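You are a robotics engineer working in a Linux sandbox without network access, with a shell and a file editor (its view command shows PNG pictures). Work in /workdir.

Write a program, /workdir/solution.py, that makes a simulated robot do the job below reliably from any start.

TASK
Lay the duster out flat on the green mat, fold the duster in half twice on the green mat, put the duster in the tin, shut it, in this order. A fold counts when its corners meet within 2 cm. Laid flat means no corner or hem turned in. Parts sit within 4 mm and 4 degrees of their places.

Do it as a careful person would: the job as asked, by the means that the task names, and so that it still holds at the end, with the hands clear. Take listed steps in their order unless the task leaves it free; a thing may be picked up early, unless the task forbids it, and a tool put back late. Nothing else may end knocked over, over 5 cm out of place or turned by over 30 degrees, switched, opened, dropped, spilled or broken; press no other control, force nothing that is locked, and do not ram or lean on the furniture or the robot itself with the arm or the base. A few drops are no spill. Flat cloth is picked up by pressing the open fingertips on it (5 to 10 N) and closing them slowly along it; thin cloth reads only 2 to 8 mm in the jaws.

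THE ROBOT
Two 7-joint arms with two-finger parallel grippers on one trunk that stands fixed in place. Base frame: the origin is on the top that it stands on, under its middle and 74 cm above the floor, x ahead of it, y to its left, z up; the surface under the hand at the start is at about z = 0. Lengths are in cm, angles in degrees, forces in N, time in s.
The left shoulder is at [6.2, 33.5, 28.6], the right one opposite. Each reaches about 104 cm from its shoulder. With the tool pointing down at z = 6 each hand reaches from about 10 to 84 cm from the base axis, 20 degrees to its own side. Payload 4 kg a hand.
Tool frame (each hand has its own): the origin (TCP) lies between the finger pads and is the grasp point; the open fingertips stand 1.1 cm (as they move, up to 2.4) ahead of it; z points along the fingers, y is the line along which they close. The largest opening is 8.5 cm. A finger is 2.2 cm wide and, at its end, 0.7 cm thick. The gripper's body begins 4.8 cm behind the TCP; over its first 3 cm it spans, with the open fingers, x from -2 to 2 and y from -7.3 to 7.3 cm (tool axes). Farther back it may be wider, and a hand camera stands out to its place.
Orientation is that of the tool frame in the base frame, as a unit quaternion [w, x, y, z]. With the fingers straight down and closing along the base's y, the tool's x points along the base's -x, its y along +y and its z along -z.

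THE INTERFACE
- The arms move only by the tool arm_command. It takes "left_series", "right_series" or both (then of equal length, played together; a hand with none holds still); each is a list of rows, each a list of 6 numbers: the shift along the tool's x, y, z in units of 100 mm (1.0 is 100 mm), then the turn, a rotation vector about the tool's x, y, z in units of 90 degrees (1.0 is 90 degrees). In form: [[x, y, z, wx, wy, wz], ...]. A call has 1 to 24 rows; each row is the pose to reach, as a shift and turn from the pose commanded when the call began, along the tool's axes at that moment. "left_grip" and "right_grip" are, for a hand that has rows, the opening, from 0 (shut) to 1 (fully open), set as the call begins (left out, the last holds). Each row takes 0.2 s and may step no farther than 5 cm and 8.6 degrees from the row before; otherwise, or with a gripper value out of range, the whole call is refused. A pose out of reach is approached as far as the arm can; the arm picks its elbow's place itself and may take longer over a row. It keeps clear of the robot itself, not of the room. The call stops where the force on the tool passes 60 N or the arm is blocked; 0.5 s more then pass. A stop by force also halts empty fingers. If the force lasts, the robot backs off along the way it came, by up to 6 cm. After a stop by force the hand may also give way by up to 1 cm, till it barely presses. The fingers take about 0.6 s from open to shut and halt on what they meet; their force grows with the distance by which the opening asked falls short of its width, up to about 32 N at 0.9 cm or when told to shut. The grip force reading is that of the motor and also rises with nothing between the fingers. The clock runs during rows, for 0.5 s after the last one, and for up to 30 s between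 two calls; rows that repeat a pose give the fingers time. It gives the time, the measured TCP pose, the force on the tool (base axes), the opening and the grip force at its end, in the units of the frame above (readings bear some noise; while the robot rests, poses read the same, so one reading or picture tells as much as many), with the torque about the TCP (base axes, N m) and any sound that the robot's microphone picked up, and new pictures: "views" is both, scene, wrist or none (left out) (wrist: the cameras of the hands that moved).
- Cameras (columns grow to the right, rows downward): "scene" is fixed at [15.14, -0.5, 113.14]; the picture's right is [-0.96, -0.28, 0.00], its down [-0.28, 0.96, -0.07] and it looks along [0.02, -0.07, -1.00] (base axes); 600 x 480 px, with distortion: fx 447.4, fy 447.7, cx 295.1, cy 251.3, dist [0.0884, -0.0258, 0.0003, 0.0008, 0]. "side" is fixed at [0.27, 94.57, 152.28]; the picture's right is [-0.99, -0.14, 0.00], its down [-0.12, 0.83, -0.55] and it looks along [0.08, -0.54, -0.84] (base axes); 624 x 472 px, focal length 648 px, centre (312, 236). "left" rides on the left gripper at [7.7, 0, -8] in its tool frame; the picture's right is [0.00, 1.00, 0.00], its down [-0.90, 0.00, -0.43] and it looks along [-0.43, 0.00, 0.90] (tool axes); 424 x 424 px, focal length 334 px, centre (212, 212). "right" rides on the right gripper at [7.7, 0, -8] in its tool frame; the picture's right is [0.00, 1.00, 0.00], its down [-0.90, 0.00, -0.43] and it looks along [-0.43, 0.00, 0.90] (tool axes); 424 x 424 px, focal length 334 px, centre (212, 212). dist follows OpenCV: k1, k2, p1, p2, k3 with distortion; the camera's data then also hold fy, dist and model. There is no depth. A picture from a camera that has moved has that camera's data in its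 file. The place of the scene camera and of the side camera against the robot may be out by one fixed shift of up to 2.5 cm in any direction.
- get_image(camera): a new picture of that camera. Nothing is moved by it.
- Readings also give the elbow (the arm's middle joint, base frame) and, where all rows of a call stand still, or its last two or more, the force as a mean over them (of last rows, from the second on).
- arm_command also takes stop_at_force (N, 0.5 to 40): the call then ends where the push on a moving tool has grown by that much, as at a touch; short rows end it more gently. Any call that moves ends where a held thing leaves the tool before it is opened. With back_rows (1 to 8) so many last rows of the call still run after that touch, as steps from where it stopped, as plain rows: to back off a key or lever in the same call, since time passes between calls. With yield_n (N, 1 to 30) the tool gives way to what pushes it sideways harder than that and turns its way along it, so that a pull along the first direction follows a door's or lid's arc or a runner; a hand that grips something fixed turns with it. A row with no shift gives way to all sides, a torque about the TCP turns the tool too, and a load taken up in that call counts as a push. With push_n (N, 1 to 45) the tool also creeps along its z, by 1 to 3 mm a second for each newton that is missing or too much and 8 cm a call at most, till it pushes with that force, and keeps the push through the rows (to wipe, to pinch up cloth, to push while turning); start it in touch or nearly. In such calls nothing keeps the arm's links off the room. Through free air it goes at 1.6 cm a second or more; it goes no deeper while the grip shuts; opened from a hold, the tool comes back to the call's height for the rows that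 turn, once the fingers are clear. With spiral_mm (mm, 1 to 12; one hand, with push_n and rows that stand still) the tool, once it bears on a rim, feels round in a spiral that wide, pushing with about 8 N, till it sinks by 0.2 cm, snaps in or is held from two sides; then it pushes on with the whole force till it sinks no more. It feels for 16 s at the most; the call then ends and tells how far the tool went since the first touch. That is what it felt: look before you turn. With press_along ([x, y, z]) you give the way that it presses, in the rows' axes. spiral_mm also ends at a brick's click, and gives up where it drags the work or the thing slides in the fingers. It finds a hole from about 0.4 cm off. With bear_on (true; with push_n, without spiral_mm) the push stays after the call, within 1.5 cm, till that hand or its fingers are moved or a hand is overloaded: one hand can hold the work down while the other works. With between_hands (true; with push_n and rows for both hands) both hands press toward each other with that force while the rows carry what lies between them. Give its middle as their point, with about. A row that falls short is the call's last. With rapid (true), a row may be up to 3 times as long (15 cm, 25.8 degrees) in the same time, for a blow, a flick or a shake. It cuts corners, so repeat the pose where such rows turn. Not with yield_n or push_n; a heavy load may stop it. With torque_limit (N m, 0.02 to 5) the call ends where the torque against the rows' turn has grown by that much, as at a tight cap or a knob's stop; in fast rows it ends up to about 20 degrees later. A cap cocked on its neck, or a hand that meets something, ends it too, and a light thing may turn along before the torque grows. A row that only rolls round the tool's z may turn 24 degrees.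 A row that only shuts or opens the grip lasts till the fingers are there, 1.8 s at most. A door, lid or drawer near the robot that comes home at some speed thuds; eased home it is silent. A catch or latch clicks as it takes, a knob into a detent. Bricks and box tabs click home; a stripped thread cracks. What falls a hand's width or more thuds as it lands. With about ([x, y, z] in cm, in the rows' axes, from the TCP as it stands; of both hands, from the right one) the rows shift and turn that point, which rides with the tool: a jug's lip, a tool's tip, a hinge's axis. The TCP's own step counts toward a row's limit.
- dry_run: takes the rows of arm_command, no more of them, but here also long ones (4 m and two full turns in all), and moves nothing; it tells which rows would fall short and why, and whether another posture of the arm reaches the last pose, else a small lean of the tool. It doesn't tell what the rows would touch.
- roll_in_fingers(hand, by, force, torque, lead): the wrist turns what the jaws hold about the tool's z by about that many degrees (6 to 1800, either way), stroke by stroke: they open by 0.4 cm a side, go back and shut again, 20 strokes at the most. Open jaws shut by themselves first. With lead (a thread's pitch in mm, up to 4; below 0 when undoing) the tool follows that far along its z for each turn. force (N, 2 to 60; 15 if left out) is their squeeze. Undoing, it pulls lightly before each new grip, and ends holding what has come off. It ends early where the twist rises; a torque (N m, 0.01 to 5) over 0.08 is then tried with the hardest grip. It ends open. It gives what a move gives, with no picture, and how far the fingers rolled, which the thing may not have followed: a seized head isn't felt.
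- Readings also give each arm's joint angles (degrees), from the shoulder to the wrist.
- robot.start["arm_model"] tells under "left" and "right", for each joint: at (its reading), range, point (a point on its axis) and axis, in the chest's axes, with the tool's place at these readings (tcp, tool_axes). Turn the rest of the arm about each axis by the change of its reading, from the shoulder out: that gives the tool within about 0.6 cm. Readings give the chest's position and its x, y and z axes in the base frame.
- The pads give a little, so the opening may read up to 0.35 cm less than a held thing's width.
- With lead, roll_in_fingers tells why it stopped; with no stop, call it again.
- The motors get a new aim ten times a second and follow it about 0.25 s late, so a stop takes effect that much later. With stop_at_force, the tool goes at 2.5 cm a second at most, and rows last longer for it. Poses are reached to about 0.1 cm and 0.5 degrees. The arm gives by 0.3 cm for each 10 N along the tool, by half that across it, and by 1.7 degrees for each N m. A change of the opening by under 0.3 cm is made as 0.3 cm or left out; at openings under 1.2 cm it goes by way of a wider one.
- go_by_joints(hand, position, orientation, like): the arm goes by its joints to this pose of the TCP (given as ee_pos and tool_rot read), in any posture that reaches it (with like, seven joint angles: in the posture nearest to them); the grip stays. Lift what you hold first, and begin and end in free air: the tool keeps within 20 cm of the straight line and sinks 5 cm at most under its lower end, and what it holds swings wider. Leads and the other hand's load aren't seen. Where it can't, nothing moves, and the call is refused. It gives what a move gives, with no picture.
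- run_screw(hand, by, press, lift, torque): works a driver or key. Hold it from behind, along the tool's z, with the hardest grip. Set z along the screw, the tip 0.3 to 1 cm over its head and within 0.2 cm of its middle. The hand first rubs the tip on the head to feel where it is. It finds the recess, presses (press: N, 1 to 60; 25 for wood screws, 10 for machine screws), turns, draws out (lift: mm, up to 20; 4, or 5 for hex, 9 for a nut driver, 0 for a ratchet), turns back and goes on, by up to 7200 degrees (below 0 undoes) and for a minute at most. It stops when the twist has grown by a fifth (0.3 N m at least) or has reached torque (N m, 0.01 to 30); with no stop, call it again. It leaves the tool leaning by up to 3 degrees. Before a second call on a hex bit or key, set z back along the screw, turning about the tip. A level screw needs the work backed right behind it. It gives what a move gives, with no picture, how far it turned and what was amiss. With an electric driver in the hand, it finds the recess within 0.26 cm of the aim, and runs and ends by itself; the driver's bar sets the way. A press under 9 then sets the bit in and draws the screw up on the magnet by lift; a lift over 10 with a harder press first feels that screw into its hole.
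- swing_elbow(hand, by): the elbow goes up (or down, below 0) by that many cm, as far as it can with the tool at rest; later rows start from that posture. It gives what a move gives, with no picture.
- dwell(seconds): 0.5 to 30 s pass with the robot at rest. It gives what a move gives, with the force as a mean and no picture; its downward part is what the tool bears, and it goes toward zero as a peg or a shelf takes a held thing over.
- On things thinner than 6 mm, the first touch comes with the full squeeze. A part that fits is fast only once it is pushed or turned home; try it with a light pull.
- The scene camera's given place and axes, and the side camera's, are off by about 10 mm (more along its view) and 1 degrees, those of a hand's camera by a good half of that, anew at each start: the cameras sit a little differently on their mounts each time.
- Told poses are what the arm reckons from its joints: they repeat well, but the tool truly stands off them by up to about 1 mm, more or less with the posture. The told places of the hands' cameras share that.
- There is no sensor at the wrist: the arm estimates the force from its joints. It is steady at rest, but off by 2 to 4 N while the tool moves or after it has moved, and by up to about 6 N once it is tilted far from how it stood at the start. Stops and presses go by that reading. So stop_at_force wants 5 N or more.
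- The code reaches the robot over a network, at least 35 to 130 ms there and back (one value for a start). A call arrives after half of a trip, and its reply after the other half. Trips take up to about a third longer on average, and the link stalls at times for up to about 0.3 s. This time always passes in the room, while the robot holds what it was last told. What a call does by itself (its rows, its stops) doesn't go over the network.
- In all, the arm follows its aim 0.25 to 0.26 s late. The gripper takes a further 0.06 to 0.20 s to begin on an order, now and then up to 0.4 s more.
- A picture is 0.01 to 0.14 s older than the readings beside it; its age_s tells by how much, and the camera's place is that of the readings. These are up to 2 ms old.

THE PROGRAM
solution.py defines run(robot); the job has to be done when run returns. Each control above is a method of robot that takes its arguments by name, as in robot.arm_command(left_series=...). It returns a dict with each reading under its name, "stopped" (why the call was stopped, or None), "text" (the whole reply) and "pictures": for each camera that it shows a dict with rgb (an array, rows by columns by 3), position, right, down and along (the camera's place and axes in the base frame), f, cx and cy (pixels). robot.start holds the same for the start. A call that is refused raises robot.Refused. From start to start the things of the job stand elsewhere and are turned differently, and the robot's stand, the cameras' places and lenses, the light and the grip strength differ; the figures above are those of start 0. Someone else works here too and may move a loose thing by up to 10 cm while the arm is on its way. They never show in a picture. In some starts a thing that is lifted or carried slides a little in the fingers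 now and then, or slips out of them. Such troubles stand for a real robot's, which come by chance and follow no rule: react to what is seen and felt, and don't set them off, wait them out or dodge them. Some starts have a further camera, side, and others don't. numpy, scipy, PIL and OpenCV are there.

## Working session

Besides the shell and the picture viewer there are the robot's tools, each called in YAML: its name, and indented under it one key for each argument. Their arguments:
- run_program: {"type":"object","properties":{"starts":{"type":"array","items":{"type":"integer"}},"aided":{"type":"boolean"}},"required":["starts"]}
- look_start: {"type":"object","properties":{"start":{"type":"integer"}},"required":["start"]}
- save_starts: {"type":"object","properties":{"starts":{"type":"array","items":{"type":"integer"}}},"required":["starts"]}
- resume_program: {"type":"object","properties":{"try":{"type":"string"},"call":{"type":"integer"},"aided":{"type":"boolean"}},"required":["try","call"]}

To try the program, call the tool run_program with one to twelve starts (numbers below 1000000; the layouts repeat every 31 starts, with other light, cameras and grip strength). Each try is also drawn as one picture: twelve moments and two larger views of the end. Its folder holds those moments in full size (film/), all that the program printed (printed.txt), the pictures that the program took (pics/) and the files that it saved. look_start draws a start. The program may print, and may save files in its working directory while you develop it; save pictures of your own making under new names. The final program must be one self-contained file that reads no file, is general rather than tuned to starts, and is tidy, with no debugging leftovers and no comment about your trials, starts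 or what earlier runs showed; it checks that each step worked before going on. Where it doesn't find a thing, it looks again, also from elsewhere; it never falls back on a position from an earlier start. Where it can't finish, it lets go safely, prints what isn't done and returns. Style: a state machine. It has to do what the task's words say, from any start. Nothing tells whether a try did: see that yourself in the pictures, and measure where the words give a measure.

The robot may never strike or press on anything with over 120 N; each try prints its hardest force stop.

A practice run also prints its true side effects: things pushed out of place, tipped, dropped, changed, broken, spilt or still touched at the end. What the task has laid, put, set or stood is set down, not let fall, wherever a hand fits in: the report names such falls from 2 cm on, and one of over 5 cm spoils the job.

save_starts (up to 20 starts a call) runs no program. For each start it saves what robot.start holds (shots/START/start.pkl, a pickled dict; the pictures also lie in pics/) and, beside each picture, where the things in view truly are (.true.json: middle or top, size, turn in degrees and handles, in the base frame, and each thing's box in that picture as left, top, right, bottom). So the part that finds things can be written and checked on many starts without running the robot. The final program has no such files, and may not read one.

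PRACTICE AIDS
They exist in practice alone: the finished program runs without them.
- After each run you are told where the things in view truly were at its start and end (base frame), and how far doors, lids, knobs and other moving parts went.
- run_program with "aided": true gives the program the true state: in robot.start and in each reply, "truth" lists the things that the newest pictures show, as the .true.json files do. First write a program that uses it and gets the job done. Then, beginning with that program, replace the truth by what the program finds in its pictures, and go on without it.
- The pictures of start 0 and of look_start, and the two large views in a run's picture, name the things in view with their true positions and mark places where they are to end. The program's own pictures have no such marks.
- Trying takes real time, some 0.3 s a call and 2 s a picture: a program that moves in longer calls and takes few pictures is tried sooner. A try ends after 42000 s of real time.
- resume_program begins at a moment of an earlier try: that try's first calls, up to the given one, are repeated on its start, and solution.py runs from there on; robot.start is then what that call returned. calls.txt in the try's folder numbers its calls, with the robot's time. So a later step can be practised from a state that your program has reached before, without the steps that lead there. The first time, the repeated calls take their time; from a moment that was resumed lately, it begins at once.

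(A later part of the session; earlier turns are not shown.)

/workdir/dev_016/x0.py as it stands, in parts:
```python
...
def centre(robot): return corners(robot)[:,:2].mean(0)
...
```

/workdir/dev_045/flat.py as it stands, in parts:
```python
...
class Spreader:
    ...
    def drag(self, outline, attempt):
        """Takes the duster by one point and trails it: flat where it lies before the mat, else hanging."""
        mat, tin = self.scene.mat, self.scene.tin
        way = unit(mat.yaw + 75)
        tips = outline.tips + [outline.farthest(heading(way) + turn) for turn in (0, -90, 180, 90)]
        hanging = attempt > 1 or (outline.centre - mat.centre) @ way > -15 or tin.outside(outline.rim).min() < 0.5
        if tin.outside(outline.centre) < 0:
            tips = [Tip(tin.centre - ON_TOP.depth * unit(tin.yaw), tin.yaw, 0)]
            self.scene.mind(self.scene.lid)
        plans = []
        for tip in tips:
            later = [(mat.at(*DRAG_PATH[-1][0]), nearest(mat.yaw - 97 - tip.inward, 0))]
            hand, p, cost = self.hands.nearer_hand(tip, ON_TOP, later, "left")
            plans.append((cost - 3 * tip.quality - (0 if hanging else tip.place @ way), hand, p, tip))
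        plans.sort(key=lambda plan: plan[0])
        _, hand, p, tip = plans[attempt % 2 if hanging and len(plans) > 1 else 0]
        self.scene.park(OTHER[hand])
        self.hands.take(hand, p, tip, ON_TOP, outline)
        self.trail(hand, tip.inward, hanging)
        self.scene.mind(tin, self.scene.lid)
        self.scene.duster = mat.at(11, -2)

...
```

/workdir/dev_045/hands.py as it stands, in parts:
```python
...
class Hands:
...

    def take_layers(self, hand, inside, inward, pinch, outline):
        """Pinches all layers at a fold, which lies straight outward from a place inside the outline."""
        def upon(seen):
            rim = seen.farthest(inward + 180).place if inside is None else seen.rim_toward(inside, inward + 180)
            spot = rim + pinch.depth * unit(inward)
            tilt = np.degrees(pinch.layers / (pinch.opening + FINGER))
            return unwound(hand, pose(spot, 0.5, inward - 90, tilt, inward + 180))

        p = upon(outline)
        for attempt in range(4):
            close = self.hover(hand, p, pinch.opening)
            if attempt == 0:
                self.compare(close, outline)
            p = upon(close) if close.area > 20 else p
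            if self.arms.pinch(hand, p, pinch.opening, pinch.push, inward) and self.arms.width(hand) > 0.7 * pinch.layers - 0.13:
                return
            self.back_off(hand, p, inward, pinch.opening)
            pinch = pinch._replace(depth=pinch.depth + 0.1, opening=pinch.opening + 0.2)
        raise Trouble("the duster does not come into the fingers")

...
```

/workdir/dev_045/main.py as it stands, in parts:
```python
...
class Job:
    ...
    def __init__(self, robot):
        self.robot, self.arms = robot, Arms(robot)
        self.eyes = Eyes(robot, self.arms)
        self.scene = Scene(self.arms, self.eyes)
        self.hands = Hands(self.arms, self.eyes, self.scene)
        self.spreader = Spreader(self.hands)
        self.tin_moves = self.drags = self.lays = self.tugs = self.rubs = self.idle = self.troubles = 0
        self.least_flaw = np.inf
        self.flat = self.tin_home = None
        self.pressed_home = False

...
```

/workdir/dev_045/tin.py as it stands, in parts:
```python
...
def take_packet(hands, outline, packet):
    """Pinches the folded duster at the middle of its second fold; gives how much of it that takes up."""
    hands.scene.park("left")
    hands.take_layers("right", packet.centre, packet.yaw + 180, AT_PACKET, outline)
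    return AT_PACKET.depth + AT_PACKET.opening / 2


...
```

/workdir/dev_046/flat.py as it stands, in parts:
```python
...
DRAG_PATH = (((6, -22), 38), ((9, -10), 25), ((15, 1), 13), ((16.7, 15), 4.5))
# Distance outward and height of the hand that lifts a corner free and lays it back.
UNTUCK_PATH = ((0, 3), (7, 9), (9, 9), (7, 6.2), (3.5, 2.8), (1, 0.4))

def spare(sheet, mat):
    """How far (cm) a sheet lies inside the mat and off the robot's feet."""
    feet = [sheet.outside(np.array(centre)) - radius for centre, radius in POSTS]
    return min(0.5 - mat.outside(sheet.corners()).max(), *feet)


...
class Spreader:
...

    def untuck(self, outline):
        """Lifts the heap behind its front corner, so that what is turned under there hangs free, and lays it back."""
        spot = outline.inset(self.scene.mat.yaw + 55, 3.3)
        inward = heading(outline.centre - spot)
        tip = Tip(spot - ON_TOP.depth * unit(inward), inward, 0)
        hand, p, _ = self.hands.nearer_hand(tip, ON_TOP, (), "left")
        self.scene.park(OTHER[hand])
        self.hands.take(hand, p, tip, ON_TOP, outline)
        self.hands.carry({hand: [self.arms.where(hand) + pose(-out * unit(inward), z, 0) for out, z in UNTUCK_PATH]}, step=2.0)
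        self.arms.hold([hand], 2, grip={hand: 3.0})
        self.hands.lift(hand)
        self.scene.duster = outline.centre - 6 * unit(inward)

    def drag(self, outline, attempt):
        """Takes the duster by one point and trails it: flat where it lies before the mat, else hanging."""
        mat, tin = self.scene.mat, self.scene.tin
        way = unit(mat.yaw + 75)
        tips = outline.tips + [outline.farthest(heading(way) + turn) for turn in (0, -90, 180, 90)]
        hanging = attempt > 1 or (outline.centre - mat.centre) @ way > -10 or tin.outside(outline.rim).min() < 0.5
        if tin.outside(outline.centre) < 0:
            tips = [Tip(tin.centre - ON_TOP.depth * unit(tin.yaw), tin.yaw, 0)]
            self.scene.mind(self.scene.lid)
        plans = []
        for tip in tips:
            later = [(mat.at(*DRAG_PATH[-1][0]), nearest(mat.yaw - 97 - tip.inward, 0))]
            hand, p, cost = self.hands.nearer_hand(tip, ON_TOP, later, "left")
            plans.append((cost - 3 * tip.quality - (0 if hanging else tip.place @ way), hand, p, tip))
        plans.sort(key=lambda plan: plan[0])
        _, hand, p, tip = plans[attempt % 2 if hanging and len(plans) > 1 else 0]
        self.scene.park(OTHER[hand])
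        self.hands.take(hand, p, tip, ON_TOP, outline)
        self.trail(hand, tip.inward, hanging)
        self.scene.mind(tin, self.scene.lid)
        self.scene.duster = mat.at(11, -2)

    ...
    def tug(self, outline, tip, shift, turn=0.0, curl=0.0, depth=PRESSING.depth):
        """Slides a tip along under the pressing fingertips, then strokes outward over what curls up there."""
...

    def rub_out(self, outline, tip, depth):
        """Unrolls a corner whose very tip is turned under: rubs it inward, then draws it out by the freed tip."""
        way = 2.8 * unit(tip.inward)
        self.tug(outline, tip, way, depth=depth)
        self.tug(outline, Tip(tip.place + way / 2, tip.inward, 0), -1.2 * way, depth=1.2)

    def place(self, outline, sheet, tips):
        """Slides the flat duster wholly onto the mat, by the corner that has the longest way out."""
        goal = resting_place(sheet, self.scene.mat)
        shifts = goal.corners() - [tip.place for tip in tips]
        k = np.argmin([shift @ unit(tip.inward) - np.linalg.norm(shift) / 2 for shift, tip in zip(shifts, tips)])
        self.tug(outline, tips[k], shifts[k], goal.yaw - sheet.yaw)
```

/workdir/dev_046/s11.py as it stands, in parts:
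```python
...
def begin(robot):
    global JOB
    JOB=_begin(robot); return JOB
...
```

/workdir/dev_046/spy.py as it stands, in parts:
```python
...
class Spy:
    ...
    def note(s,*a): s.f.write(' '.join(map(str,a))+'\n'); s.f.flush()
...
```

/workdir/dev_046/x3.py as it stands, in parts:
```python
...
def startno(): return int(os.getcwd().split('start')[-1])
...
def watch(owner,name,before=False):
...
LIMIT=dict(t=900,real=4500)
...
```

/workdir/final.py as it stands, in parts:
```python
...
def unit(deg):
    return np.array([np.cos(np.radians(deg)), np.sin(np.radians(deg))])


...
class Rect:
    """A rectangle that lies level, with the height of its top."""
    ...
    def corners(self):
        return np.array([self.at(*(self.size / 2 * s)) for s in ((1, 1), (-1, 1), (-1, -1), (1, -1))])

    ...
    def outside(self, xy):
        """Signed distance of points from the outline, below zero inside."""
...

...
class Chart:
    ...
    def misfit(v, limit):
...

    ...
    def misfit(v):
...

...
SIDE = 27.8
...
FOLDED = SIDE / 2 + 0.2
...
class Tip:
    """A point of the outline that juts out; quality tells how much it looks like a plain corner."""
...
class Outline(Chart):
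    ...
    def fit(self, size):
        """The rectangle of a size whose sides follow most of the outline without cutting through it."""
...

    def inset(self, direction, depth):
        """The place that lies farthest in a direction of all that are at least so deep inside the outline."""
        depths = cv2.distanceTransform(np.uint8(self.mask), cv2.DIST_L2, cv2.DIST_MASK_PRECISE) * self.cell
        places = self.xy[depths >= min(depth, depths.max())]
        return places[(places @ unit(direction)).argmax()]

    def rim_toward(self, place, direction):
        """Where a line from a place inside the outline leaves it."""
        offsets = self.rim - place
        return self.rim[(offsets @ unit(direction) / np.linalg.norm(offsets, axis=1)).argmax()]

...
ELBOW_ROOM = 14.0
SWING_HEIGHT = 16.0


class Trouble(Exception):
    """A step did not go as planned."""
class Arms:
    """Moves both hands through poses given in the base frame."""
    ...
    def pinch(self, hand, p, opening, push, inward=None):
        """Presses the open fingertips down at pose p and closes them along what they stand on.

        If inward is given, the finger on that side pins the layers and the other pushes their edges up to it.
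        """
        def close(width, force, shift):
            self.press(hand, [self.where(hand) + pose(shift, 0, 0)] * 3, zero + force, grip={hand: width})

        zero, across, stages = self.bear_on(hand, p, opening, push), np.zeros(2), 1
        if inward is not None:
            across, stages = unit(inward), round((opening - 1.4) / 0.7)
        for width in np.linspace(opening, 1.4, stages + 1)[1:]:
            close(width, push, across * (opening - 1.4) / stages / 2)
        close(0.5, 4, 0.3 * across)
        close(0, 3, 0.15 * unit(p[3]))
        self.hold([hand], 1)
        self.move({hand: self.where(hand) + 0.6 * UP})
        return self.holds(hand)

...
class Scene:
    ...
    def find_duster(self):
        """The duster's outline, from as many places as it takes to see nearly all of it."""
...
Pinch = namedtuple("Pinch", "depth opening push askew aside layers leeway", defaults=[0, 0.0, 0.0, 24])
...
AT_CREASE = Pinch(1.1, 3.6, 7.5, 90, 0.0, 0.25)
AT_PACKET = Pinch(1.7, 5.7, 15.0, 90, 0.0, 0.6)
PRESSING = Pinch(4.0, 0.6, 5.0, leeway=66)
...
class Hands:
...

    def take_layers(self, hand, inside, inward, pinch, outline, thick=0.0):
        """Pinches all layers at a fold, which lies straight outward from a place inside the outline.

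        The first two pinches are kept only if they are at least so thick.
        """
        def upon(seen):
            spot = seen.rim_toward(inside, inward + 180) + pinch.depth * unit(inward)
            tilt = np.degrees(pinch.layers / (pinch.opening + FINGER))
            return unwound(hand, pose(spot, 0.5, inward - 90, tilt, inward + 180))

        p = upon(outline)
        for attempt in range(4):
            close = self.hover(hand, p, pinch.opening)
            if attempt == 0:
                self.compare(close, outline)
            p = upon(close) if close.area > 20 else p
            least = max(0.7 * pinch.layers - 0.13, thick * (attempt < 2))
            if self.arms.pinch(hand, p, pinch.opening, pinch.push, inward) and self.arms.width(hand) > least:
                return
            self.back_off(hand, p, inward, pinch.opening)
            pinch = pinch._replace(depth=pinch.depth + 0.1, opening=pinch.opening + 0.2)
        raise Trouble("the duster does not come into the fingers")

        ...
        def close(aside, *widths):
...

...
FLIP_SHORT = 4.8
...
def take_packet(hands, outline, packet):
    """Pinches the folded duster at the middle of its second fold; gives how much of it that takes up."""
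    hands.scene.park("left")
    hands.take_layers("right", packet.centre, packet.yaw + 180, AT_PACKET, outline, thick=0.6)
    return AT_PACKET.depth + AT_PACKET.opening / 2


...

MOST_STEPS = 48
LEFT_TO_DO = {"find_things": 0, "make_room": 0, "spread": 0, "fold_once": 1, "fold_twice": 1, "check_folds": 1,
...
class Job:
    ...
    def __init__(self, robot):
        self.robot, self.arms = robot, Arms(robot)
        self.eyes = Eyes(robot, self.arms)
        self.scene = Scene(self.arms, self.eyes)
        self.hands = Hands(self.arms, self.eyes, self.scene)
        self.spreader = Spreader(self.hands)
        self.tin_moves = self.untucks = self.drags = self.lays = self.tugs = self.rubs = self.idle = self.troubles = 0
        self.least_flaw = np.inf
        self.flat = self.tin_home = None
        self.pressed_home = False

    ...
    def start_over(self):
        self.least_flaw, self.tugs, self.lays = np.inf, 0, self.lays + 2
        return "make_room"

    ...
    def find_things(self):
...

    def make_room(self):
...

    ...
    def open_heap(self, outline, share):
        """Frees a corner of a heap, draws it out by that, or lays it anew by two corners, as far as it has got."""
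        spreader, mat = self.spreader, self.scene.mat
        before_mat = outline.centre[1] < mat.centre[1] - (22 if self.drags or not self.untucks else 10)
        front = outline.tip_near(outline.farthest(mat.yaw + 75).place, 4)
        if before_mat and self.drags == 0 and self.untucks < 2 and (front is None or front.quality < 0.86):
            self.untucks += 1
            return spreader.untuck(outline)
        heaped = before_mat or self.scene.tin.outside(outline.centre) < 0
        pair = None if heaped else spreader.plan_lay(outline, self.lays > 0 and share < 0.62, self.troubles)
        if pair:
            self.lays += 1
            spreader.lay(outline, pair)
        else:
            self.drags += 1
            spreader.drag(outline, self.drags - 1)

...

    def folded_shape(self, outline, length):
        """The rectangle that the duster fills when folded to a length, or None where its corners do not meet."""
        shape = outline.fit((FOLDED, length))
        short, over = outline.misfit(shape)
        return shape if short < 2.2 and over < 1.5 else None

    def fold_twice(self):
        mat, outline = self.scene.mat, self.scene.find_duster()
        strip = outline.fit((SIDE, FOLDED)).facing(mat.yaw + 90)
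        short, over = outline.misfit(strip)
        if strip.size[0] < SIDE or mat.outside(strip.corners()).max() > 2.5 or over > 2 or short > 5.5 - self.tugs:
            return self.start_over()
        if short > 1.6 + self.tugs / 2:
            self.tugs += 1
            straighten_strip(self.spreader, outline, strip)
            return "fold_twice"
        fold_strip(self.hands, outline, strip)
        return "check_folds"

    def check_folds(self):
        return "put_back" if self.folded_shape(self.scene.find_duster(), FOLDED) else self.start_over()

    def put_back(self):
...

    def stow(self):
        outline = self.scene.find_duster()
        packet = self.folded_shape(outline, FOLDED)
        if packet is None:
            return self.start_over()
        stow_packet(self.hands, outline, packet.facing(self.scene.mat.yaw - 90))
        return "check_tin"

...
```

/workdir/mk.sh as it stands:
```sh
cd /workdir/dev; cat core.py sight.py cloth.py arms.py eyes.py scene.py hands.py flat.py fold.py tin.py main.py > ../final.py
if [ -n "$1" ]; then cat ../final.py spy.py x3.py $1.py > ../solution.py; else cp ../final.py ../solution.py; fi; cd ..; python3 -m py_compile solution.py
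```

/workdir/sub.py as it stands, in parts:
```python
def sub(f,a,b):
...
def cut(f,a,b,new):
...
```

```bash
cd /workdir; cat sub.py; cat > e.py <<'E'
from sub import *
cut('flat','# Distance outward and height of the hand that lifts a corner free','\n\ndef spare','')
cut('flat','    def untuck(self','    def drag(self','')
sub('flat','@ way > -10 or','@ way > -15 or')
cut('cloth','    def inset(self','    def rim_toward','')
cut('flat','    def rub_out(self','    def place(self','''    def rub_out(self, outline, tip, depth):
        """Unrolls a corner whose very tip is turned under: rubs it inward, then draws it out by the freed tip."""
        self.tug(outline, tip, 2.8 * unit(tip.inward), depth=depth)
        outline = self.scene.find_duster()
        freed = outline.rim_toward(tip.place + 6 * unit(tip.inward), tip.inward + 180)
        self.tug(outline, Tip(freed, tip.inward, 0), tip.place - freed - 1.2 * unit(tip.inward), depth=1.2)

''')
sub('main','self.tin_moves = self.untucks = self.drags','self.tin_moves = self.drags')
cut('main','        """Frees a corner of a heap','        pair = None if heaped','''        """Draws a heap out by one corner, or lays it anew by two, as far as it has got."""
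        spreader = self.spreader
        heaped = outline.centre[1] < self.scene.mat.centre[1] - 22 or self.scene.tin.outside(outline.centre) < 0
''')
sub('hands','AT_PACKET = Pinch(1.7, 5.7, 15.0, 90, 0.0, 0.6)','AT_PACKET = Pinch(1.7, 5.2, 10.0, 90, 0.0, 0.62)')
cut('hands','    def take_layers(self','        def upon(seen)','''    def take_layers(self, hand, inside, inward, pinch, outline):
        """Pinches all layers at a fold, which lies straight outward from a place inside the outline."""
''')
sub('hands','''        p = upon(outline)
        for attempt in range(4):''','''        p, least = upon(outline), 0.7 * pinch.layers - 0.13
        for attempt in range(4):''')
sub('hands','''            least = max(0.7 * pinch.layers - 0.13, thick * (attempt < 2))
''','')
sub('tin',', AT_PACKET, outline, thick=0.6)',', AT_PACKET, outline)')
sub('arms','''round((opening - 1.4) / 0.7)
''','''round((opening - 1.4) / 0.7)
            close(opening, push, PIN_LEAD * across)
''')
sub('arms','''SWING_HEIGHT = 16.0
''','''SWING_HEIGHT = 16.0
# How far a finger that pins cloth is driven inward beforehand, so that it stays put while the jaws close.
PIN_LEAD = 0.25
''')
sub('main','self.idle = self.troubles = 0','self.idle = 0\n        self.restarts = self.troubles = 0')
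sub('main','''        self.least_flaw, self.tugs, self.lays = np.inf, 0, self.lays + 2
''','''        self.least_flaw, self.tugs, self.rubs, self.lays, self.restarts = np.inf, 0, 0, 2, self.restarts + 1
''')
cut('main','    def folded_shape(self','    def fold_twice','''    def packet(self, outline):
        """The square that the twice folded duster fills, or None where its corners do not meet."""
        square = outline.fit((FOLDED, FOLDED))
        return square if sum(outline.misfit(square)) < 1.1 + 0.5 * self.restarts else None

''')
sub('main','''        if strip.size[0] < SIDE or mat.outside(strip.corners()).max() > 2.5 or over > 2 or short > 5.5 - self.tugs:
''','''        askew = strip.size[0] < SIDE or mat.outside(strip.corners()).max() > 2.5
        if askew or over > 0.9 + 0.4 * self.restarts or short > 5.5 - self.tugs:
''')
sub('main','self.folded_shape(self.scene.find_duster(), FOLDED)','self.packet(self.scene.find_duster())')
sub('main','self.folded_shape(outline, FOLDED)','self.packet(outline)')
sub('main','MOST_STEPS = 48','MOST_STEPS = 60')
E
python3 e.py; sed -n 1,22p dev/flat.py; cat ff.sh; cat dev/fake.py | head -100
```

```text
def sub(f,a,b):
    f='/workdir/dev/'+f+'.py'; s=open(f).read(); assert s.count(a)==1,(f,a,s.count(a)); open(f,'w').write(s.replace(a,b))
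def cut(f,a,b,new):
    f='/workdir/dev/'+f+'.py'; s=open(f).read(); assert s.count(a)==1,(f,a,s.count(a)); i=s.index(a); j=s.index(b,i+1) if b else len(s); open(f,'w').write(s[:i]+new+s[j:])


# ---------------------------------------------------------------- laying flat

POSTS = (((6, 33), 4.7), ((0, 0), 5.4), ((6, -33), 4.7))
# The edge that the fingers hold ends so far ahead of them.
FLOP = 4.5
# Distance before the end and height of the hands on their way down; the lower hem first skims the table.
LAY_PATH = ((32, 30), (31, 24.8), (26, 23.2), (21, 20), (15, 15), (8, 9), (2.5, 4.2), (0, 2.0))
# Places against the mat's middle, each with the height at which hanging cloth passes it.
DRAG_PATH = (((6, -22), 38), ((9, -10), 25), ((15, 1), 13), ((16.7, 15), 4.5))


def spare(sheet, mat):
    """How far (cm) a sheet lies inside the mat and off the robot's feet."""
    feet = [sheet.outside(np.array(centre)) - radius for centre, radius in POSTS]
    return min(0.5 - mat.outside(sheet.corners()).max(), *feet)


def resting_place(sheet, mat):
    """The place on the mat that has room for a sheet and takes the least turning."""
    def cost(v):
for n in "$@"; do (V=1 timeout 550 python3 dev/fake.py $n 2>&1 | grep -v '^[0-9]' | sed 's/^STATE //' | cut -c1-150 | uniq | tail -22 | tr '\n' ';' > /tmp/f$n.txt) & done; wait; for n in "$@"; do echo "[$n] $(cat /tmp/f$n.txt)"; done
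# kinematic stand-in for the robot with a crude renderer, to check plans offline:  fake.py LAYOUT
import numpy as np,pickle,copy,sys,cv2,json,time
from scipy.spatial.transform import Rotation as Rot
class Fake:
    class Refused(Exception): pass
    def __init__(s,n,S,flat=None):
        s.S=S; start=pickle.load(open(f'/workdir/shots/{n}/start.pkl','rb')); T={t['name']:t for t in json.load(open(f'/workdir/shots/{n}/pics/000_scene.true.json'))['things']}
        s.pics=start['pictures']; s.r={k:v for k,v in start.items() if k not in('pictures','arm_model')}; s.r.update(stopped=None,text=''); s.t=0
        s.tin=S.Rect(T['tin']['centre'],T['tin']['yaw'],18.6,5); s.lid=S.Rect(T['tin lid']['centre'],T['tin lid']['yaw'],18.8,1.5)
        c=np.array(T['duster']['own_corners'])[:,:2]; d=c[3]-c[2]; d/=np.linalg.norm(d); n_=np.array([d[1],-d[0]]); m=(c[2]+c[3])/2
        s.poly=np.array([c[2],c[2]+6*(d+n_),m+7*n_,c[3]+6*(n_-d),c[3],c[3]-6*(n_+d),m-8*n_,c[2]+6*(d-n_)]); s.own=[6,7,0,4]
        if flat: s.poly=S.Rect(flat[:2],flat[2],flat[3:5]).corners(); s.own=[0,1,2,3]
        s.rng=np.random.default_rng(n); s.held={}; s.start=s.reply(['scene','left','right'])
    def picture(s,c):
        S=s.S; p=dict(s.pics[c])
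        if c in S.HANDS:
            P,R=s.tcp(c); p.update(position=(P+R@[7.7,0,-8]).tolist(),right=R[:,1].tolist(),down=(R@[-.9026,0,-.4305]).tolist(),along=(R@[-.4305,0,.9026]).tolist())
        p.pop('dist',None); H,W=p['rgb'].shape[:2]; v,u=np.indices((H,W)); A=np.array([p['right'],p['down'],p['along']])
        ray=np.dstack([(u-p['cx'])/p['f'],(v-p['cy'])/p.get('fy',p['f']),np.ones((H,W))])@A; o=np.array(p['position'])
        g=lambda z:o[:2]+ray[...,:2]*((z-o[2])/np.minimum(ray[...,2:],-1e-3))
        im=np.full((H,W,3),150,np.uint8); im[S.Rect((15,17),0,(36.6,37.6)).outside(g(.2))<0]=(40,100,65)
        for z in(0,2.5,5): im[s.tin.outside(g(z))<0]=(30,50,105)
        G=np.zeros((1400,1400),np.uint8); cv2.fillPoly(G,[np.int32((s.poly+60)*10)],1); q=np.clip((g(.3)+60)*10+.5,0,1399).astype(int); im[(G[q[...,1],q[...,0]]>0)&((s.tin.outside(g(5))<-.5)|(s.tin.outside(s.poly.mean(0))>0))]=(170,130,20)
        for z in(s.lid.top-1.5,s.lid.top): im[s.lid.outside(g(z))<0]=(30,50,105)
        im[np.linalg.norm(g(s.lid.top+1.2)-s.lid.centre,axis=-1)<1.4]=160
        p['rgb']=im; return p
    def tcp(s,h): w,x,y,z=s.r[h+'_tool_rot']; return np.array(s.r[h+'_ee_pos']),Rot.from_quat([x,y,z,w]).as_matrix()
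    def where(s,h): a=s.S.Arms.__new__(s.S.Arms); a.reading=s.r; return a.where(h)
    def reply(s,cams):
        s.r['time']=round(s.t,1)
        return dict(copy.deepcopy(s.r),pictures={c:s.picture(c) for c in cams},truth=[dict(name='duster',centre=s.poly.mean(0).tolist(),own_corners=np.c_[s.poly[s.own],[.3]*4].round(1).tolist(),top_z=1,lies_open=.5),dict(name='tin',top=0)]+[dict(name=k,centre=b.centre.round(2).tolist(),yaw=b.yaw,tilt=0) for k,b in(('tin',s.tin),('tin lid',s.lid))] if cams else [])
    def _set(s,h,p,R):
        S=s.S; x,y,z,w=Rot.from_matrix(R).as_quat(); s.r[h+'_ee_pos']=p.round(2).tolist(); s.r[h+'_tool_rot']=[w,x,y,z]
        q,e,_=S.posture(h,s.where(h)); s.r[h+'_joint angles']=(q[0]*S.MIRROR[h]).tolist(); s.r[h+'_elbow']=e[0].tolist()
    def arm_command(s,**k):
        S=s.S; s.top=0; s.r['stopped']=None; hs=[h for h in S.HANDS if h+'_series' in k]; old={h:s.where(h) for h in hs}
        for h in hs:
            rows=np.array(k[h+'_series']); p,R=s.tcp(h); z=np.vstack([np.zeros(6),rows]); m=3 if k.get('rapid') else 1
            Q=Rot.from_rotvec(z[:,3:]*90,degrees=True); w=old[h]
            if len(rows)>24 or np.linalg.norm(np.diff(z[:,:3],axis=0),axis=1).max()>.5*m or np.degrees((Q[:-1].inv()*Q[1:]).magnitude()).max()>8.6*m: raise s.Refused('step')
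            if h+'_grip' in k:
                s.r[h+'_grip_width']=k[h+'_grip']*8.5
                if k[h+'_grip']>.05: s.held.pop(h,None)
                elif h not in s.held:
                    if w[2]<1.9 and cv2.pointPolygonTest(np.float32(s.poly),tuple(map(float,w[:2])),True)>-.5: s.held[h]='poly'
                    elif np.linalg.norm(w[:2]-s.lid.centre)<1.5: s.held[h]='lid'
                    elif abs(s.tin.outside(w[:2]))<1.5: s.held[h]='tin'
                if h in s.held: s.r[h+'_grip_width']=dict(poly=1.2 if cv2.contourArea(np.float32(s.poly))<450 and len(s.poly)==4 else .22,tin=.4,lid=2.5)[s.held[h]]
            for r in rows: s._set(h,p+R@r[:3]*10,R@Rot.from_rotvec(r[3:]*90,degrees=True).as_matrix()); s.top=max(s.top,s.where(h)[2])
            floor={'tin':2.2,'lid':1.7+4.3*(S.dist(s.where(h)[:2],s.tin.centre)<3)}.get(s.held.get(h),.3)
            if 'stop_at_force' in k and s.where(h)[2]<floor: p,R=s.tcp(h); s._set(h,p+[0,0,floor-s.where(h)[2]],R); s.r['stopped']='force'
            if 'push_n' in k and h+'_grip' not in k and h not in s.held and S.dist(old[h][:2],s.where(h)[:2])>.5:
                w=s.where(h); t=np.radians(np.clip(w[3]-old[h][3],-2,9)); s.poly=(s.poly-old[h][:2])@np.array([[np.cos(t),np.sin(t)],[-np.sin(t),np.cos(t)]])+w[:2]
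        cloth=[h for h in s.held if s.held[h]=='poly']
        if len(cloth)==2 and len(hs)==2:
            a,b=s.where('left'),s.where('right'); m=(a+b)[:2]/2; d=(a-b)[:2]/S.dist(a[:2],b[:2]); n=np.array([d[1],-d[0]]); mv=m-(old['left']+old['right'])[:2]/2
            if abs(mv@n)>2: s.dirn=n*np.sign(mv@n)
            if max(a[2],b[2])>1.9 and abs(mv@n)>0: s.high=max(s.top,getattr(s,'high',0))
            wide=S.dist(a[:2],b[:2])>17; rnd=lambda k:s.rng.normal(size=2)*k
            if min(a[2],b[2])<3.8 and getattr(s,'high',0)>8:
                if s.high>28: r=S.Rect(m-9.4*s.dirn+rnd(1),S.heading(d)+rnd(3)[0],27.7)
                elif wide: r=S.Rect(m-5.2*s.dirn+rnd(.5),S.heading(d)+rnd(1.5)[0],(28,14.2))
                elif s.high>18: r=S.Rect(s.tin.centre,s.tin.yaw,14.2)
                else: r=S.Rect(m-5.2*s.dirn+rnd(.5),S.heading(d)+rnd(2)[0],14.2)
                s.poly=r.corners(); s.own=[0,1,2,3]; s.high=0
        else:
            for h in hs:
                if h in s.held:
                    w=s.where(h); t=np.radians(w[3]-old[h][3]); R=np.array([[np.cos(t),np.sin(t)],[-np.sin(t),np.cos(t)]])
                    if s.held[h]=='poly':
                        area=cv2.contourArea(np.float32(s.poly))
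                        if len(s.poly)==4 and area<250:
                            if s.tin.outside(w[:2])<0 and w[2]<4: s.poly=S.Rect(s.tin.centre,s.tin.yaw,14.2).corners()
                        elif len(s.poly)==4 and area<450:
                            if s.top>8 and 1.8<w[2]<4: s.poly=S.Rect(w[:2]+[0,2.2],0,14.2).corners()
                        elif len(cloth)==1 and S.dist(w[:2],old[h][:2])>12:
                            u=S.unit(-95+s.rng.normal()*8); v=np.array([-u[1],u[0]]); c=w[:2]
                            u=S.unit(-108+s.rng.normal()*5); v=np.array([-u[1],u[0]]); s.poly=np.array([c-2*u,c+8*u-4*v,c+22*u-9*v,c+36*u,c+20*u+16*v,c+14*u+10*v,c+9*u+5*v]); s.own=[0,2,3,4]
                    else:
                        b=getattr(s,s.held[h]); b.centre=(b.centre-old[h][:2])@R+w[:2]; b.yaw+=np.degrees(t)
                        if s.held[h]=='lid': b.top+=w[2]-old[h][2]
        s.t+=len(rows)*.2+.6; v=k.get('views','none')
        return s.reply((hs if v in('wrist','both') else [])+(['scene'] if v in('scene','both') else []))
    def go_by_joints(s,hand,position,orientation,like):
        w,x,y,z=orientation; s.r[hand+'_joint angles']=like; s._set(hand,np.array(position),Rot.from_quat([x,y,z,w]).as_matrix()); return s.reply([])
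    def dwell(s,seconds): s.t+=seconds; return s.reply([])
    def get_image(s,camera): r=s.reply([camera]); return dict(time=None,pictures=r['pictures'],text='',truth=r['truth'])
if __name__=='__main__':
    import os; sys.path.insert(0,'/workdir'); import solution as S
    n=int(sys.argv[1]); d=f'/workdir/runs/fake_start{n}'; os.system(f'rm -rf {d}; mkdir -p {d}'); os.chdir(d)
    f=Fake(n%31,S,[float(v) for v in sys.argv[2:]]); t=time.process_time(); S.run(f); print('sim',round(f.t),'cpu',round(time.process_time()-t))
```

```bash
cd /workdir; cat > dev/s12.py <<'E'

LIMIT.update(t=900,real=3700)
PUSH={319:10,323:13,333:10,334:13,335:10,337:13,338:10,339:13,340:10,314:13,321:10,326:13}
_take_packet=take_packet
def take_packet(hands,outline,packet):
    global AT_PACKET
    AT_PACKET=AT_PACKET._replace(push=PUSH.get(startno(),10)+0.); note('>> S0'); return _take_packet(hands,outline,packet)
watch(None,'straighten_strip',True); watch(Spreader,'rub_out',True); watch(Job,'start_over',True)
_p2=Arms.play
def play2(self,rows,*a,**k):
    if LIMIT.get('look')==2 and VIEWS and not a and 'views' not in k and list(rows)==['right'] and rows['right'][-1][2]<8 and 'push_n' not in k: k['views']='wrist'
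    if LIMIT.get('look')==1 and VIEWS and not a and 'views' not in k and 'push_n' in k and 'grip' in k: k['views']='wrist'
    return _p2(self,rows,*a,**k)
Arms.play=play2
def looking(name,level):
    f=getattr(Job,name)
    def g(self):
        LIMIT['look']=level; note('>> V aside',9.0,'layers',FLIP_SHORT)
        try: return f(self)
        finally: LIMIT['look']=0
    setattr(Job,name,g)
looking('fold_twice',2); looking('stow',1)
if os.environ.get('V')=='2':
    def run(robot):
        job=begin(robot); job.find_things(); job.make_room(); job.scene.duster=np.array([24,15.]); job.fold_twice(); job.scene.duster=np.array([24,22.])
        job.robot._r.poly=Rect((24.7,22),0,14.2).corners(); job.put_back(); job.stow()
if os.environ.get('V')=='3':
    def run(robot):
        job=begin(robot); job.find_things(); job.make_room(); job.scene.duster=np.array([20,15.]); o=job.scene.find_duster(); job.spreader.rub_out(o,o.tips[0],2.6)
E
sh mk.sh s12; sh ff.sh 9 23; V=2 python3 dev/fake.py 3 24.7 15 0 14 27.8 2>&1 | tail -5;  V=3 python3 dev/fake.py 3 20 15 10 27.8 27.8 2>&1 | tail -5; grep ">> tug" runs/fake_start3/log.txt
```

```text
[9] find_things 0 0;make_room 22 31.4;make_room 31 45.6;spread 33 48.2;spread 53 76.4;spread 90 137.6;spread 103 155.0;spread 116 179.4;fold_once 123 195.8;fold_twice 150 242.2;check_folds 189 299.8;put_back 191 302.8;put_back 200 318.4;stow 202 321.0;check_tin 226 362.6;shut 228 365.2;check_lid 239 380.8;sim 387 cpu 63;
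[23] find_things 0 0;make_room 22 31.4;make_room 31 44.4;spread 33 47.0;spread 53 74.0;spread 91 135.2;spread 104 152.6;spread 117 176.8;fold_once 124 193.2;fold_twice 151 239.6;check_folds 190 297.6;put_back 192 300.6;put_back 202 312.2;stow 204 314.8;check_tin 228 354.6;shut 230 356.8;check_lid 241 372.2;sim 377 cpu 64;
72 2 -0.6 [('r', [42, -10, 3, 93, 0, 0], -0.6, 26)]
74 0 -1.3 [('r', [31, -12, 2, 107, 0, 0], -1.3, 12)]
74 1 -1.3 [('r', [31, -12, 2, 107, 0, 0], -1.3, 12)]
STATE stow 75 118.4
sim 158 cpu 19
    self.scene.find_mat()
    ~~~~~~~~~~~~~~~~~~~^^
  File "/workdir/solution.py", line 889, in find_mat
    raise Trouble("the mat is not in sight")
solution.Trouble: the mat is not in sight
```

```bash
cd /workdir; sed -i 's/job.make_room(); job.scene.duster=np.array(\[20,15.\]); o=/job.make_room(); job.robot._r.poly=Rect((20,15),10,27.8).corners(); job.robot._r.own=[0,1,2,3]; job.scene.duster=np.array([20,15.]); o=/' dev/s12.py; sh mk.sh s12; V=3 python3 dev/fake.py 3 2>&1 | tail -3; grep ">> tug" runs/fake_start3/log.txt; rm -rf dev_047; cp -r dev dev_047
```

```text
30 0 -1.3 [('r', [45, -10, 2, 90, 0, 0], -1.3, 28)]
30 1 -1.3 [('r', [45, -10, 2, 90, 0, 0], -1.3, 28)]
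sim 87 cpu 13
>> tug [. Tip([36.1, 3.7] 147 q0.95) [-2.3, 1.5]]
>> tug [. Tip([33.7, 5.4] 147 q0.00) [3.5, -2.3]]
```

run_program:
  starts: [314,319,321,323,326,333,334,335,337,338,339,340]
  aided: true

```text
start 314: the program ran to its end; ended at 559 s after 265 calls; force stops 0; side effects: none; picture: runs/047_start314/film.png
truly, at the start (base frame, cm): duster middle [9.5, -15.5, 1.7], its own corners [[5.4, -13.0, 0.1], [11.1, -24.6, 0.6], [14.1, -25.8, 0.5], [13.3, -2.4, 0.1]], 39% lying open; green mat top [15.0, 17.0, 0.2], turned -90.0 degrees; tin top [41.3, -15.0, 0.4], turned -140.0 degrees; tin middle [41.3, -15.0, 2.5], turned -140.0 degrees; tin lid middle [27.8, -41.8, 1.8], turned -78.0 degrees
truly, at the end (base frame, cm): duster middle [40.9, -15.2, 0.8], its own corners [[32.2, -15.7, 1.0], [31.9, -13.7, 0.8], [31.6, -14.5, 0.7], [31.6, -14.5, 0.5]], 27% lying open; green mat top [15.0, 17.0, 0.2], turned -90.0 degrees; tin top [41.5, -15.1, 0.4], turned -141.0 degrees; tin middle [41.5, -15.1, 2.5], turned -141.0 degrees; tin lid middle [41.4, -15.3, 6.1], turned -51.0 degrees; keypad phone leaflet middle [43.4, 64.0, 13.3], turned -90.0 degrees; new screen middle [24.0, 46.5, 1.3], turned -90.0 degrees; screen rest middle [23.5, 46.5, 0.6], turned -90.0 degrees; yellow scrap tray middle [8.0, 45.5, 1.3], turned -90.0 degrees

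start 319: the program ran to its end; ended at 557 s after 250 calls; force stops 0; side effects: none; picture: runs/047_start319/film.png
truly, at the start (base frame, cm): duster middle [10.0, -14.5, 1.8], its own corners [[5.1, -11.8, 0.1], [12.5, -23.7, 0.1], [12.6, -24.7, 0.1], [13.1, -2.9, 0.3]], 33% lying open; green mat top [15.0, 17.0, 0.2], turned -90.0 degrees; tin top [43.8, -10.2, 0.4], turned -142.0 degrees; tin middle [43.8, -10.2, 2.5], turned -142.0 degrees; tin lid middle [36.9, -37.2, 1.8], turned -91.0 degrees
truly, at the end (base frame, cm): duster middle [29.1, 19.9, 0.9], its own corners [[11.5, 25.1, 1.2], [27.3, 9.2, 0.3], [42.5, 11.9, 0.1], [32.7, 11.6, 2.5]], 48% lying open; green mat top [15.0, 17.0, 0.2], turned -90.0 degrees; tin top [53.9, -10.1, 0.4], turned 180.0 degrees; tin middle [53.9, -10.1, 2.5], turned 180.0 degrees; tin lid middle [36.9, -37.2, 1.8], turned -91.0 degrees; new screen middle [24.0, 46.5, 1.3], turned -90.0 degrees; screen rest middle [23.5, 46.5, 0.6], turned -90.0 degrees; yellow scrap tray middle [8.0, 45.5, 1.3], turned -90.0 degrees; red battery cover middle [17.5, 64.0, 2.4], turned -90.0 degrees; keypad phone leaflet middle [43.4, 64.0, 13.3], turned -90.0 degrees; inner frame middle [17.5, 64.0, 2.4], turned -90.0 degrees
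spread: the left hand does not get through
ENOUGH

start 321: the program ran to its end; ended at 631 s after 288 calls; force stops 0; side effects: none; picture: runs/047_start321/film.png
truly, at the start (base frame, cm): duster middle [7.4, -16.6, 1.5], its own corners [[6.2, -13.6, 0.1], [5.0, -26.4, 2.2], [8.5, -26.6, 0.1], [14.1, -4.7, 0.1]], 35% lying open; green mat top [15.0, 17.0, 0.2], turned -90.0 degrees; tin top [41.4, -9.1, 0.4], turned -145.0 degrees; tin middle [41.4, -9.1, 2.5], turned -145.0 degrees; tin lid middle [32.9, -38.6, 1.8], turned -163.0 degrees
truly, at the end (base frame, cm): duster middle [23.9, 15.1, 0.5], its own corners [[17.8, 1.4, 0.3], [17.6, 28.9, 0.3], [17.7, 28.8, 1.4], [18.0, 1.9, 1.7]], 51% lying open; green mat top [15.0, 17.0, 0.2], turned -90.0 degrees; tin top [49.6, -19.2, 0.4], turned -145.0 degrees; tin middle [49.6, -19.2, 2.5], turned -145.0 degrees; tin lid middle [32.9, -38.6, 1.8], turned -163.0 degrees; new screen middle [24.0, 46.5, 1.3], turned -90.0 degrees; screen rest middle [23.5, 46.5, 0.6], turned -90.0 degrees; yellow scrap tray middle [8.0, 45.5, 1.3], turned -90.0 degrees; keypad phone leaflet middle [43.4, 64.0, 13.3], turned -90.0 degrees; red battery cover middle [17.5, 64.0, 2.4], turned -90.0 degrees; inner frame middle [17.5, 64.0, 2.4], turned -90.0 degrees
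ENOUGH

start 323: the program ran to its end; ended at 561 s after 247 calls; force stops 0; side effects: none; picture: runs/047_start323/film.png
truly, at the start (base frame, cm): duster middle [11.0, -14.7, 1.9], its own corners [[5.2, -12.3, 0.1], [7.0, -22.9, 2.4], [15.6, -25.1, 0.7], [14.3, -2.1, 0.1]], 37% lying open; green mat top [15.0, 17.0, 0.2], turned -90.0 degrees; tin top [45.9, -3.6, 0.4], turned 78.0 degrees; tin middle [45.9, -3.6, 2.5], turned 78.0 degrees; tin lid middle [37.1, -37.6, 1.8], turned 18.0 degrees
truly, at the end (base frame, cm): duster middle [23.3, 19.2, 0.7], its own corners [[37.6, 15.4, 0.3], [37.1, 14.9, 0.1], [11.2, 10.1, 0.6], [10.3, 12.1, 0.3]], 49% lying open; tin top [54.0, -3.6, 0.4], turned 89.0 degrees; tin middle [54.0, -3.6, 2.5], turned 89.0 degrees; tin lid middle [37.1, -37.6, 1.8], turned 18.0 degrees; new screen middle [24.0, 46.5, 1.3], turned -90.0 degrees; screen rest middle [23.5, 46.5, 0.6], turned -90.0 degrees; yellow scrap tray middle [8.0, 45.5, 1.3], turned -90.0 degrees; keypad phone leaflet middle [43.4, 64.0, 13.3], turned -90.0 degrees; red battery cover middle [17.5, 64.0, 2.4], turned -90.0 degrees
ENOUGH

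start 326: the program ran to its end; ended at 543 s after 240 calls; force stops 0; side effects: none; picture: runs/047_start326/film.png
truly, at the start (base frame, cm): duster middle [6.5, -16.4, 1.9], its own corners [[2.0, -12.1, 0.1], [3.5, -24.8, 0.2], [3.7, -22.7, 0.3], [14.1, -4.4, 0.2]], 27% lying open; green mat top [15.0, 17.0, 0.2], turned -90.0 degrees; tin top [37.9, -13.7, 0.4], turned 18.0 degrees; tin middle [37.9, -13.7, 2.5], turned 18.0 degrees; tin lid middle [34.2, -42.9, 1.8], turned 23.0 degrees
truly, at the end (base frame, cm): duster middle [21.8, 15.4, 0.9], its own corners [[29.7, -0.5, 1.4], [31.3, 17.2, 2.2], [20.4, 15.7, 0.3], [14.4, 10.2, 0.3]], 54% lying open; green mat top [15.0, 17.0, 0.2], turned -90.0 degrees; tin top [47.9, -19.8, 0.4], turned 18.0 degrees; tin middle [47.9, -19.8, 2.5], turned 18.0 degrees; tin lid middle [34.2, -42.9, 1.8], turned 23.0 degrees; new screen middle [24.0, 46.5, 1.3], turned -90.0 degrees; screen rest middle [23.5, 46.5, 0.6], turned -90.0 degrees; yellow scrap tray middle [8.0, 45.5, 1.3], turned -90.0 degrees; red battery cover middle [17.5, 64.0, 2.4], turned -90.0 degrees; keypad phone leaflet middle [43.4, 64.0, 13.3], turned -90.0 degrees; inner frame middle [17.5, 64.0, 2.4], turned -90.0 degrees
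ENOUGH

start 333: the program ran to its end; ended at 550 s after 256 calls; force stops 0; side effects: none; picture: runs/047_start333/film.png
truly, at the start (base frame, cm): duster middle [4.2, -16.0, 2.0], its own corners [[-1.2, -15.0, 0.8], [3.2, -25.9, 0.1], [3.2, -25.8, 0.3], [8.8, -6.4, 0.1]], 22% lying open; green mat top [15.0, 17.0, 0.2], turned -90.0 degrees; tin top [35.8, -15.5, 0.4], turned 90.0 degrees; tin middle [35.8, -15.5, 2.5], turned 90.0 degrees; tin lid middle [42.3, -41.8, 1.8], turned 168.0 degrees
truly, at the end (base frame, cm): duster middle [30.2, 17.0, 0.4], its own corners [[15.5, 21.3, 1.8], [20.7, 0.1, 0.3], [46.7, 7.9, 0.1], [38.7, 33.4, 1.6]], 91% lying open; green mat top [15.0, 17.0, 0.2], turned -90.0 degrees; tin top [39.7, -19.5, 0.4], turned 91.0 degrees; tin middle [39.7, -19.5, 2.5], turned 91.0 degrees; tin lid middle [42.3, -41.8, 1.8], turned 168.0 degrees; new screen middle [24.0, 46.5, 1.3], turned -90.0 degrees; screen rest middle [23.5, 46.5, 0.6], turned -90.0 degrees; red battery cover middle [17.5, 64.0, 2.4], turned -90.0 degrees; inner frame middle [17.5, 64.0, 2.4], turned -90.0 degrees; yellow scrap tray middle [8.0, 45.5, 1.3], turned -90.0 degrees; keypad phone leaflet middle [43.4, 64.0, 13.3], turned -90.0 degrees
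ENOUGH

start 334: the program ran to its end; ended at 575 s after 258 calls; force stops 0; side effects: none; picture: runs/047_start334/film.png
truly, at the start (base frame, cm): duster middle [4.0, -18.0, 2.1], its own corners [[-0.3, -13.9, 0.1], [-0.1, -26.7, 0.2], [2.4, -25.2, 2.5], [12.0, -6.0, 0.2]], 32% lying open; green mat top [15.0, 17.0, 0.2], turned -90.0 degrees; tin top [43.0, -10.1, 0.4], turned -34.0 degrees; tin middle [43.0, -10.1, 2.5], turned -34.0 degrees; tin lid middle [40.7, -40.4, 1.8], turned -155.0 degrees
truly, at the end (base frame, cm): duster middle [22.0, 15.3, 0.8], its own corners [[8.2, 26.7, 2.5], [14.5, 4.1, 0.6], [36.4, 2.0, 0.1], [32.1, 28.8, 1.5]], 75% lying open; green mat top [15.0, 17.0, 0.2], turned -90.0 degrees; tin top [51.2, -18.0, 0.4], turned -34.0 degrees; tin middle [51.2, -18.0, 2.5], turned -34.0 degrees; tin lid middle [40.7, -40.4, 1.8], turned -155.0 degrees; new screen middle [24.0, 46.5, 1.3], turned -90.0 degrees; screen rest middle [23.5, 46.5, 0.6], turned -90.0 degrees; yellow scrap tray middle [8.0, 45.5, 1.3], turned -90.0 degrees; keypad phone leaflet middle [43.4, 64.0, 13.3], turned -90.0 degrees
ENOUGH

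start 335: the program ran to its end; ended at 650 s after 303 calls; force stops 0; side effects: none; picture: runs/047_start335/film.png
truly, at the start (base frame, cm): duster middle [9.7, -16.0, 1.7], its own corners [[5.2, -14.0, 0.1], [11.4, -25.3, 0.6], [14.9, -25.4, 0.1], [15.5, -3.2, 0.4]], 38% lying open; green mat top [15.0, 17.0, 0.2], turned -90.0 degrees; tin top [32.7, -11.6, 0.4], turned 98.0 degrees; tin middle [32.7, -11.6, 2.5], turned 98.0 degrees; tin lid middle [40.5, -36.8, 1.8], turned 87.0 degrees
truly, at the end (base frame, cm): duster middle [21.6, 14.9, 0.4], its own corners [[10.7, -0.3, 1.2], [37.3, 3.7, 0.2], [32.4, 29.6, 2.3], [7.3, 25.4, 0.3]], 96% lying open; green mat top [15.0, 17.0, 0.2], turned -90.0 degrees; tin top [52.7, -11.6, 0.4], turned 90.0 degrees; tin middle [52.7, -11.6, 2.5], turned 90.0 degrees; tin lid middle [40.5, -36.8, 1.8], turned 87.0 degrees; new screen middle [24.0, 46.5, 1.3], turned -90.0 degrees; screen rest middle [23.5, 46.5, 0.6], turned -90.0 degrees; yellow scrap tray middle [8.0, 45.5, 1.3], turned -90.0 degrees; keypad phone leaflet middle [43.4, 64.0, 13.3], turned -90.0 degrees; red battery cover middle [17.5, 64.0, 2.4], turned -90.0 degrees
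ENOUGH

start 337: the program ran to its end; ended at 682 s after 321 calls; force stops 0; side effects: none; picture: runs/047_start337/film.png
truly, at the start (base frame, cm): duster middle [7.0, -15.4, 1.9], its own corners [[2.5, -13.4, 0.1], [6.7, -24.6, 1.6], [12.6, -24.0, 0.1], [10.4, -2.3, 0.2]], 34% lying open; green mat top [15.0, 17.0, 0.2], turned -90.0 degrees; tin top [38.6, -4.6, 0.5], turned 12.0 degrees; tin middle [38.6, -4.6, 2.6], turned 12.0 degrees; tin lid middle [36.8, -35.8, 1.8], turned -46.0 degrees
truly, at the end (base frame, cm): duster middle [25.9, 21.3, 0.5], its own corners [[44.6, 23.2, 0.6], [29.6, 20.7, 0.4], [6.2, 24.2, 2.1], [24.6, 4.7, 0.3]], 70% lying open; green mat top [15.0, 17.0, 0.2], turned -90.0 degrees; tin top [54.7, -4.7, 0.4], turned 0.0 degrees; tin middle [54.7, -4.7, 2.5], turned 0.0 degrees; tin lid middle [36.8, -35.8, 1.8], turned -46.0 degrees; new screen middle [24.0, 46.5, 1.3], turned -90.0 degrees; screen rest middle [23.5, 46.5, 0.6], turned -90.0 degrees; yellow scrap tray middle [8.0, 45.5, 1.3], turned -90.0 degrees; keypad phone leaflet middle [43.4, 64.0, 13.3], turned -90.0 degrees
ENOUGH

start 338: the program ran to its end; ended at 575 s after 265 calls; force stops 0; side effects: none; picture: runs/047_start338/film.png
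truly, at the start (base frame, cm): duster middle [6.7, -14.5, 1.7], its own corners [[2.6, -13.0, 0.1], [7.7, -24.1, 0.1], [9.5, -24.4, 0.1], [14.7, -2.1, 0.3]], 38% lying open; green mat top [15.0, 17.0, 0.2], turned -90.0 degrees; tin top [42.9, -3.5, 0.4], turned -30.0 degrees; tin middle [42.9, -3.5, 2.5], turned -30.0 degrees; tin lid middle [36.4, -35.2, 1.8], turned -154.0 degrees
truly, at the end (base frame, cm): duster middle [23.0, 21.3, 0.5], its own corners [[36.9, 18.6, 0.4], [38.4, 18.6, 0.9], [11.7, 10.9, 0.5], [9.9, 13.9, 0.3]], 51% lying open; green mat top [15.0, 17.0, 0.2], turned -90.0 degrees; tin top [53.1, -3.4, 0.4], turned 0.0 degrees; tin middle [53.1, -3.4, 2.5], turned 0.0 degrees; tin lid middle [36.4, -35.2, 1.8], turned -154.0 degrees; new screen middle [24.0, 46.5, 1.3], turned -90.0 degrees; screen rest middle [23.5, 46.5, 0.6], turned -90.0 degrees; yellow scrap tray middle [8.0, 45.5, 1.3], turned -90.0 degrees; keypad phone leaflet middle [43.4, 64.0, 13.3], turned -90.0 degrees
spread: the duster slipped out of the fingers
ENOUGH

start 339: the program ran to its end; ended at 504 s after 224 calls; force stops 0; side effects: none; picture: runs/047_start339/film.png
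truly, at the start (base frame, cm): duster middle [6.1, -15.9, 2.1], its own corners [[3.3, -11.7, 0.1], [3.3, -24.4, 0.1], [2.1, -23.9, 0.2], [16.4, -9.0, 0.3]], 26% lying open; green mat top [15.0, 17.0, 0.2], turned -90.0 degrees; tin top [42.6, -10.8, 0.4], turned 28.0 degrees; tin middle [42.6, -10.8, 2.5], turned 28.0 degrees; tin lid middle [27.1, -41.3, 1.8], turned -56.0 degrees
truly, at the end (base frame, cm): duster middle [42.6, -11.0, 1.0], its own corners [[33.7, -12.7, 0.5], [33.7, -7.9, 0.9], [34.0, -8.4, 0.7], [34.0, -8.5, 0.5]], 27% lying open; green mat top [15.0, 17.0, 0.2], turned -90.0 degrees; tin top [42.7, -10.8, 0.4], turned 28.0 degrees; tin middle [42.7, -10.8, 2.5], turned 28.0 degrees; tin lid middle [42.6, -10.8, 6.1], turned -63.0 degrees; red battery cover middle [17.5, 64.0, 2.4], turned -90.0 degrees; inner frame middle [17.5, 64.0, 2.4], turned -90.0 degrees; keypad phone leaflet middle [43.4, 64.0, 13.3], turned -90.0 degrees; new screen middle [24.0, 46.5, 1.3], turned -90.0 degrees; screen rest middle [23.5, 46.5, 0.6], turned -90.0 degrees; yellow scrap tray middle [8.0, 45.5, 1.3], turned -90.0 degrees

start 340: the program ran to its end; ended at 645 s after 278 calls; force stops 0; side effects: none; picture: runs/047_start340/film.png
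truly, at the start (base frame, cm): duster middle [4.5, -17.0, 2.1], its own corners [[-0.7, -15.0, 0.1], [4.2, -27.1, 0.8], [9.6, -25.7, 0.1], [8.7, -4.5, 0.1]], 34% lying open; green mat top [15.0, 17.0, 0.2], turned -90.0 degrees; tin top [37.7, -12.9, 0.4], turned 6.0 degrees; tin middle [37.7, -12.9, 2.5], turned 6.0 degrees; tin lid middle [22.5, -39.1, 1.8], turned 92.0 degrees
truly, at the end (base frame, cm): duster middle [22.8, 13.9, 0.4], its own corners [[35.0, 28.9, 0.9], [37.5, 1.6, 0.1], [10.3, -1.1, 0.7], [8.7, 25.7, 0.3]], 99% lying open; green mat top [15.0, 17.0, 0.2], turned -90.0 degrees; tin top [42.5, -20.6, 0.4], turned 6.0 degrees; tin middle [42.5, -20.6, 2.5], turned 6.0 degrees; tin lid middle [22.5, -39.1, 1.8], turned 92.0 degrees; screen rest middle [23.5, 46.5, 0.6], turned -90.0 degrees; yellow scrap tray middle [8.0, 45.5, 1.3], turned -90.0 degrees; keypad phone leaflet middle [43.4, 64.0, 13.3], turned -90.0 degrees; red battery cover middle [17.5, 64.0, 2.4], turned -90.0 degrees; inner frame middle [17.5, 64.0, 2.4], turned -90.0 degrees
ENOUGH
```

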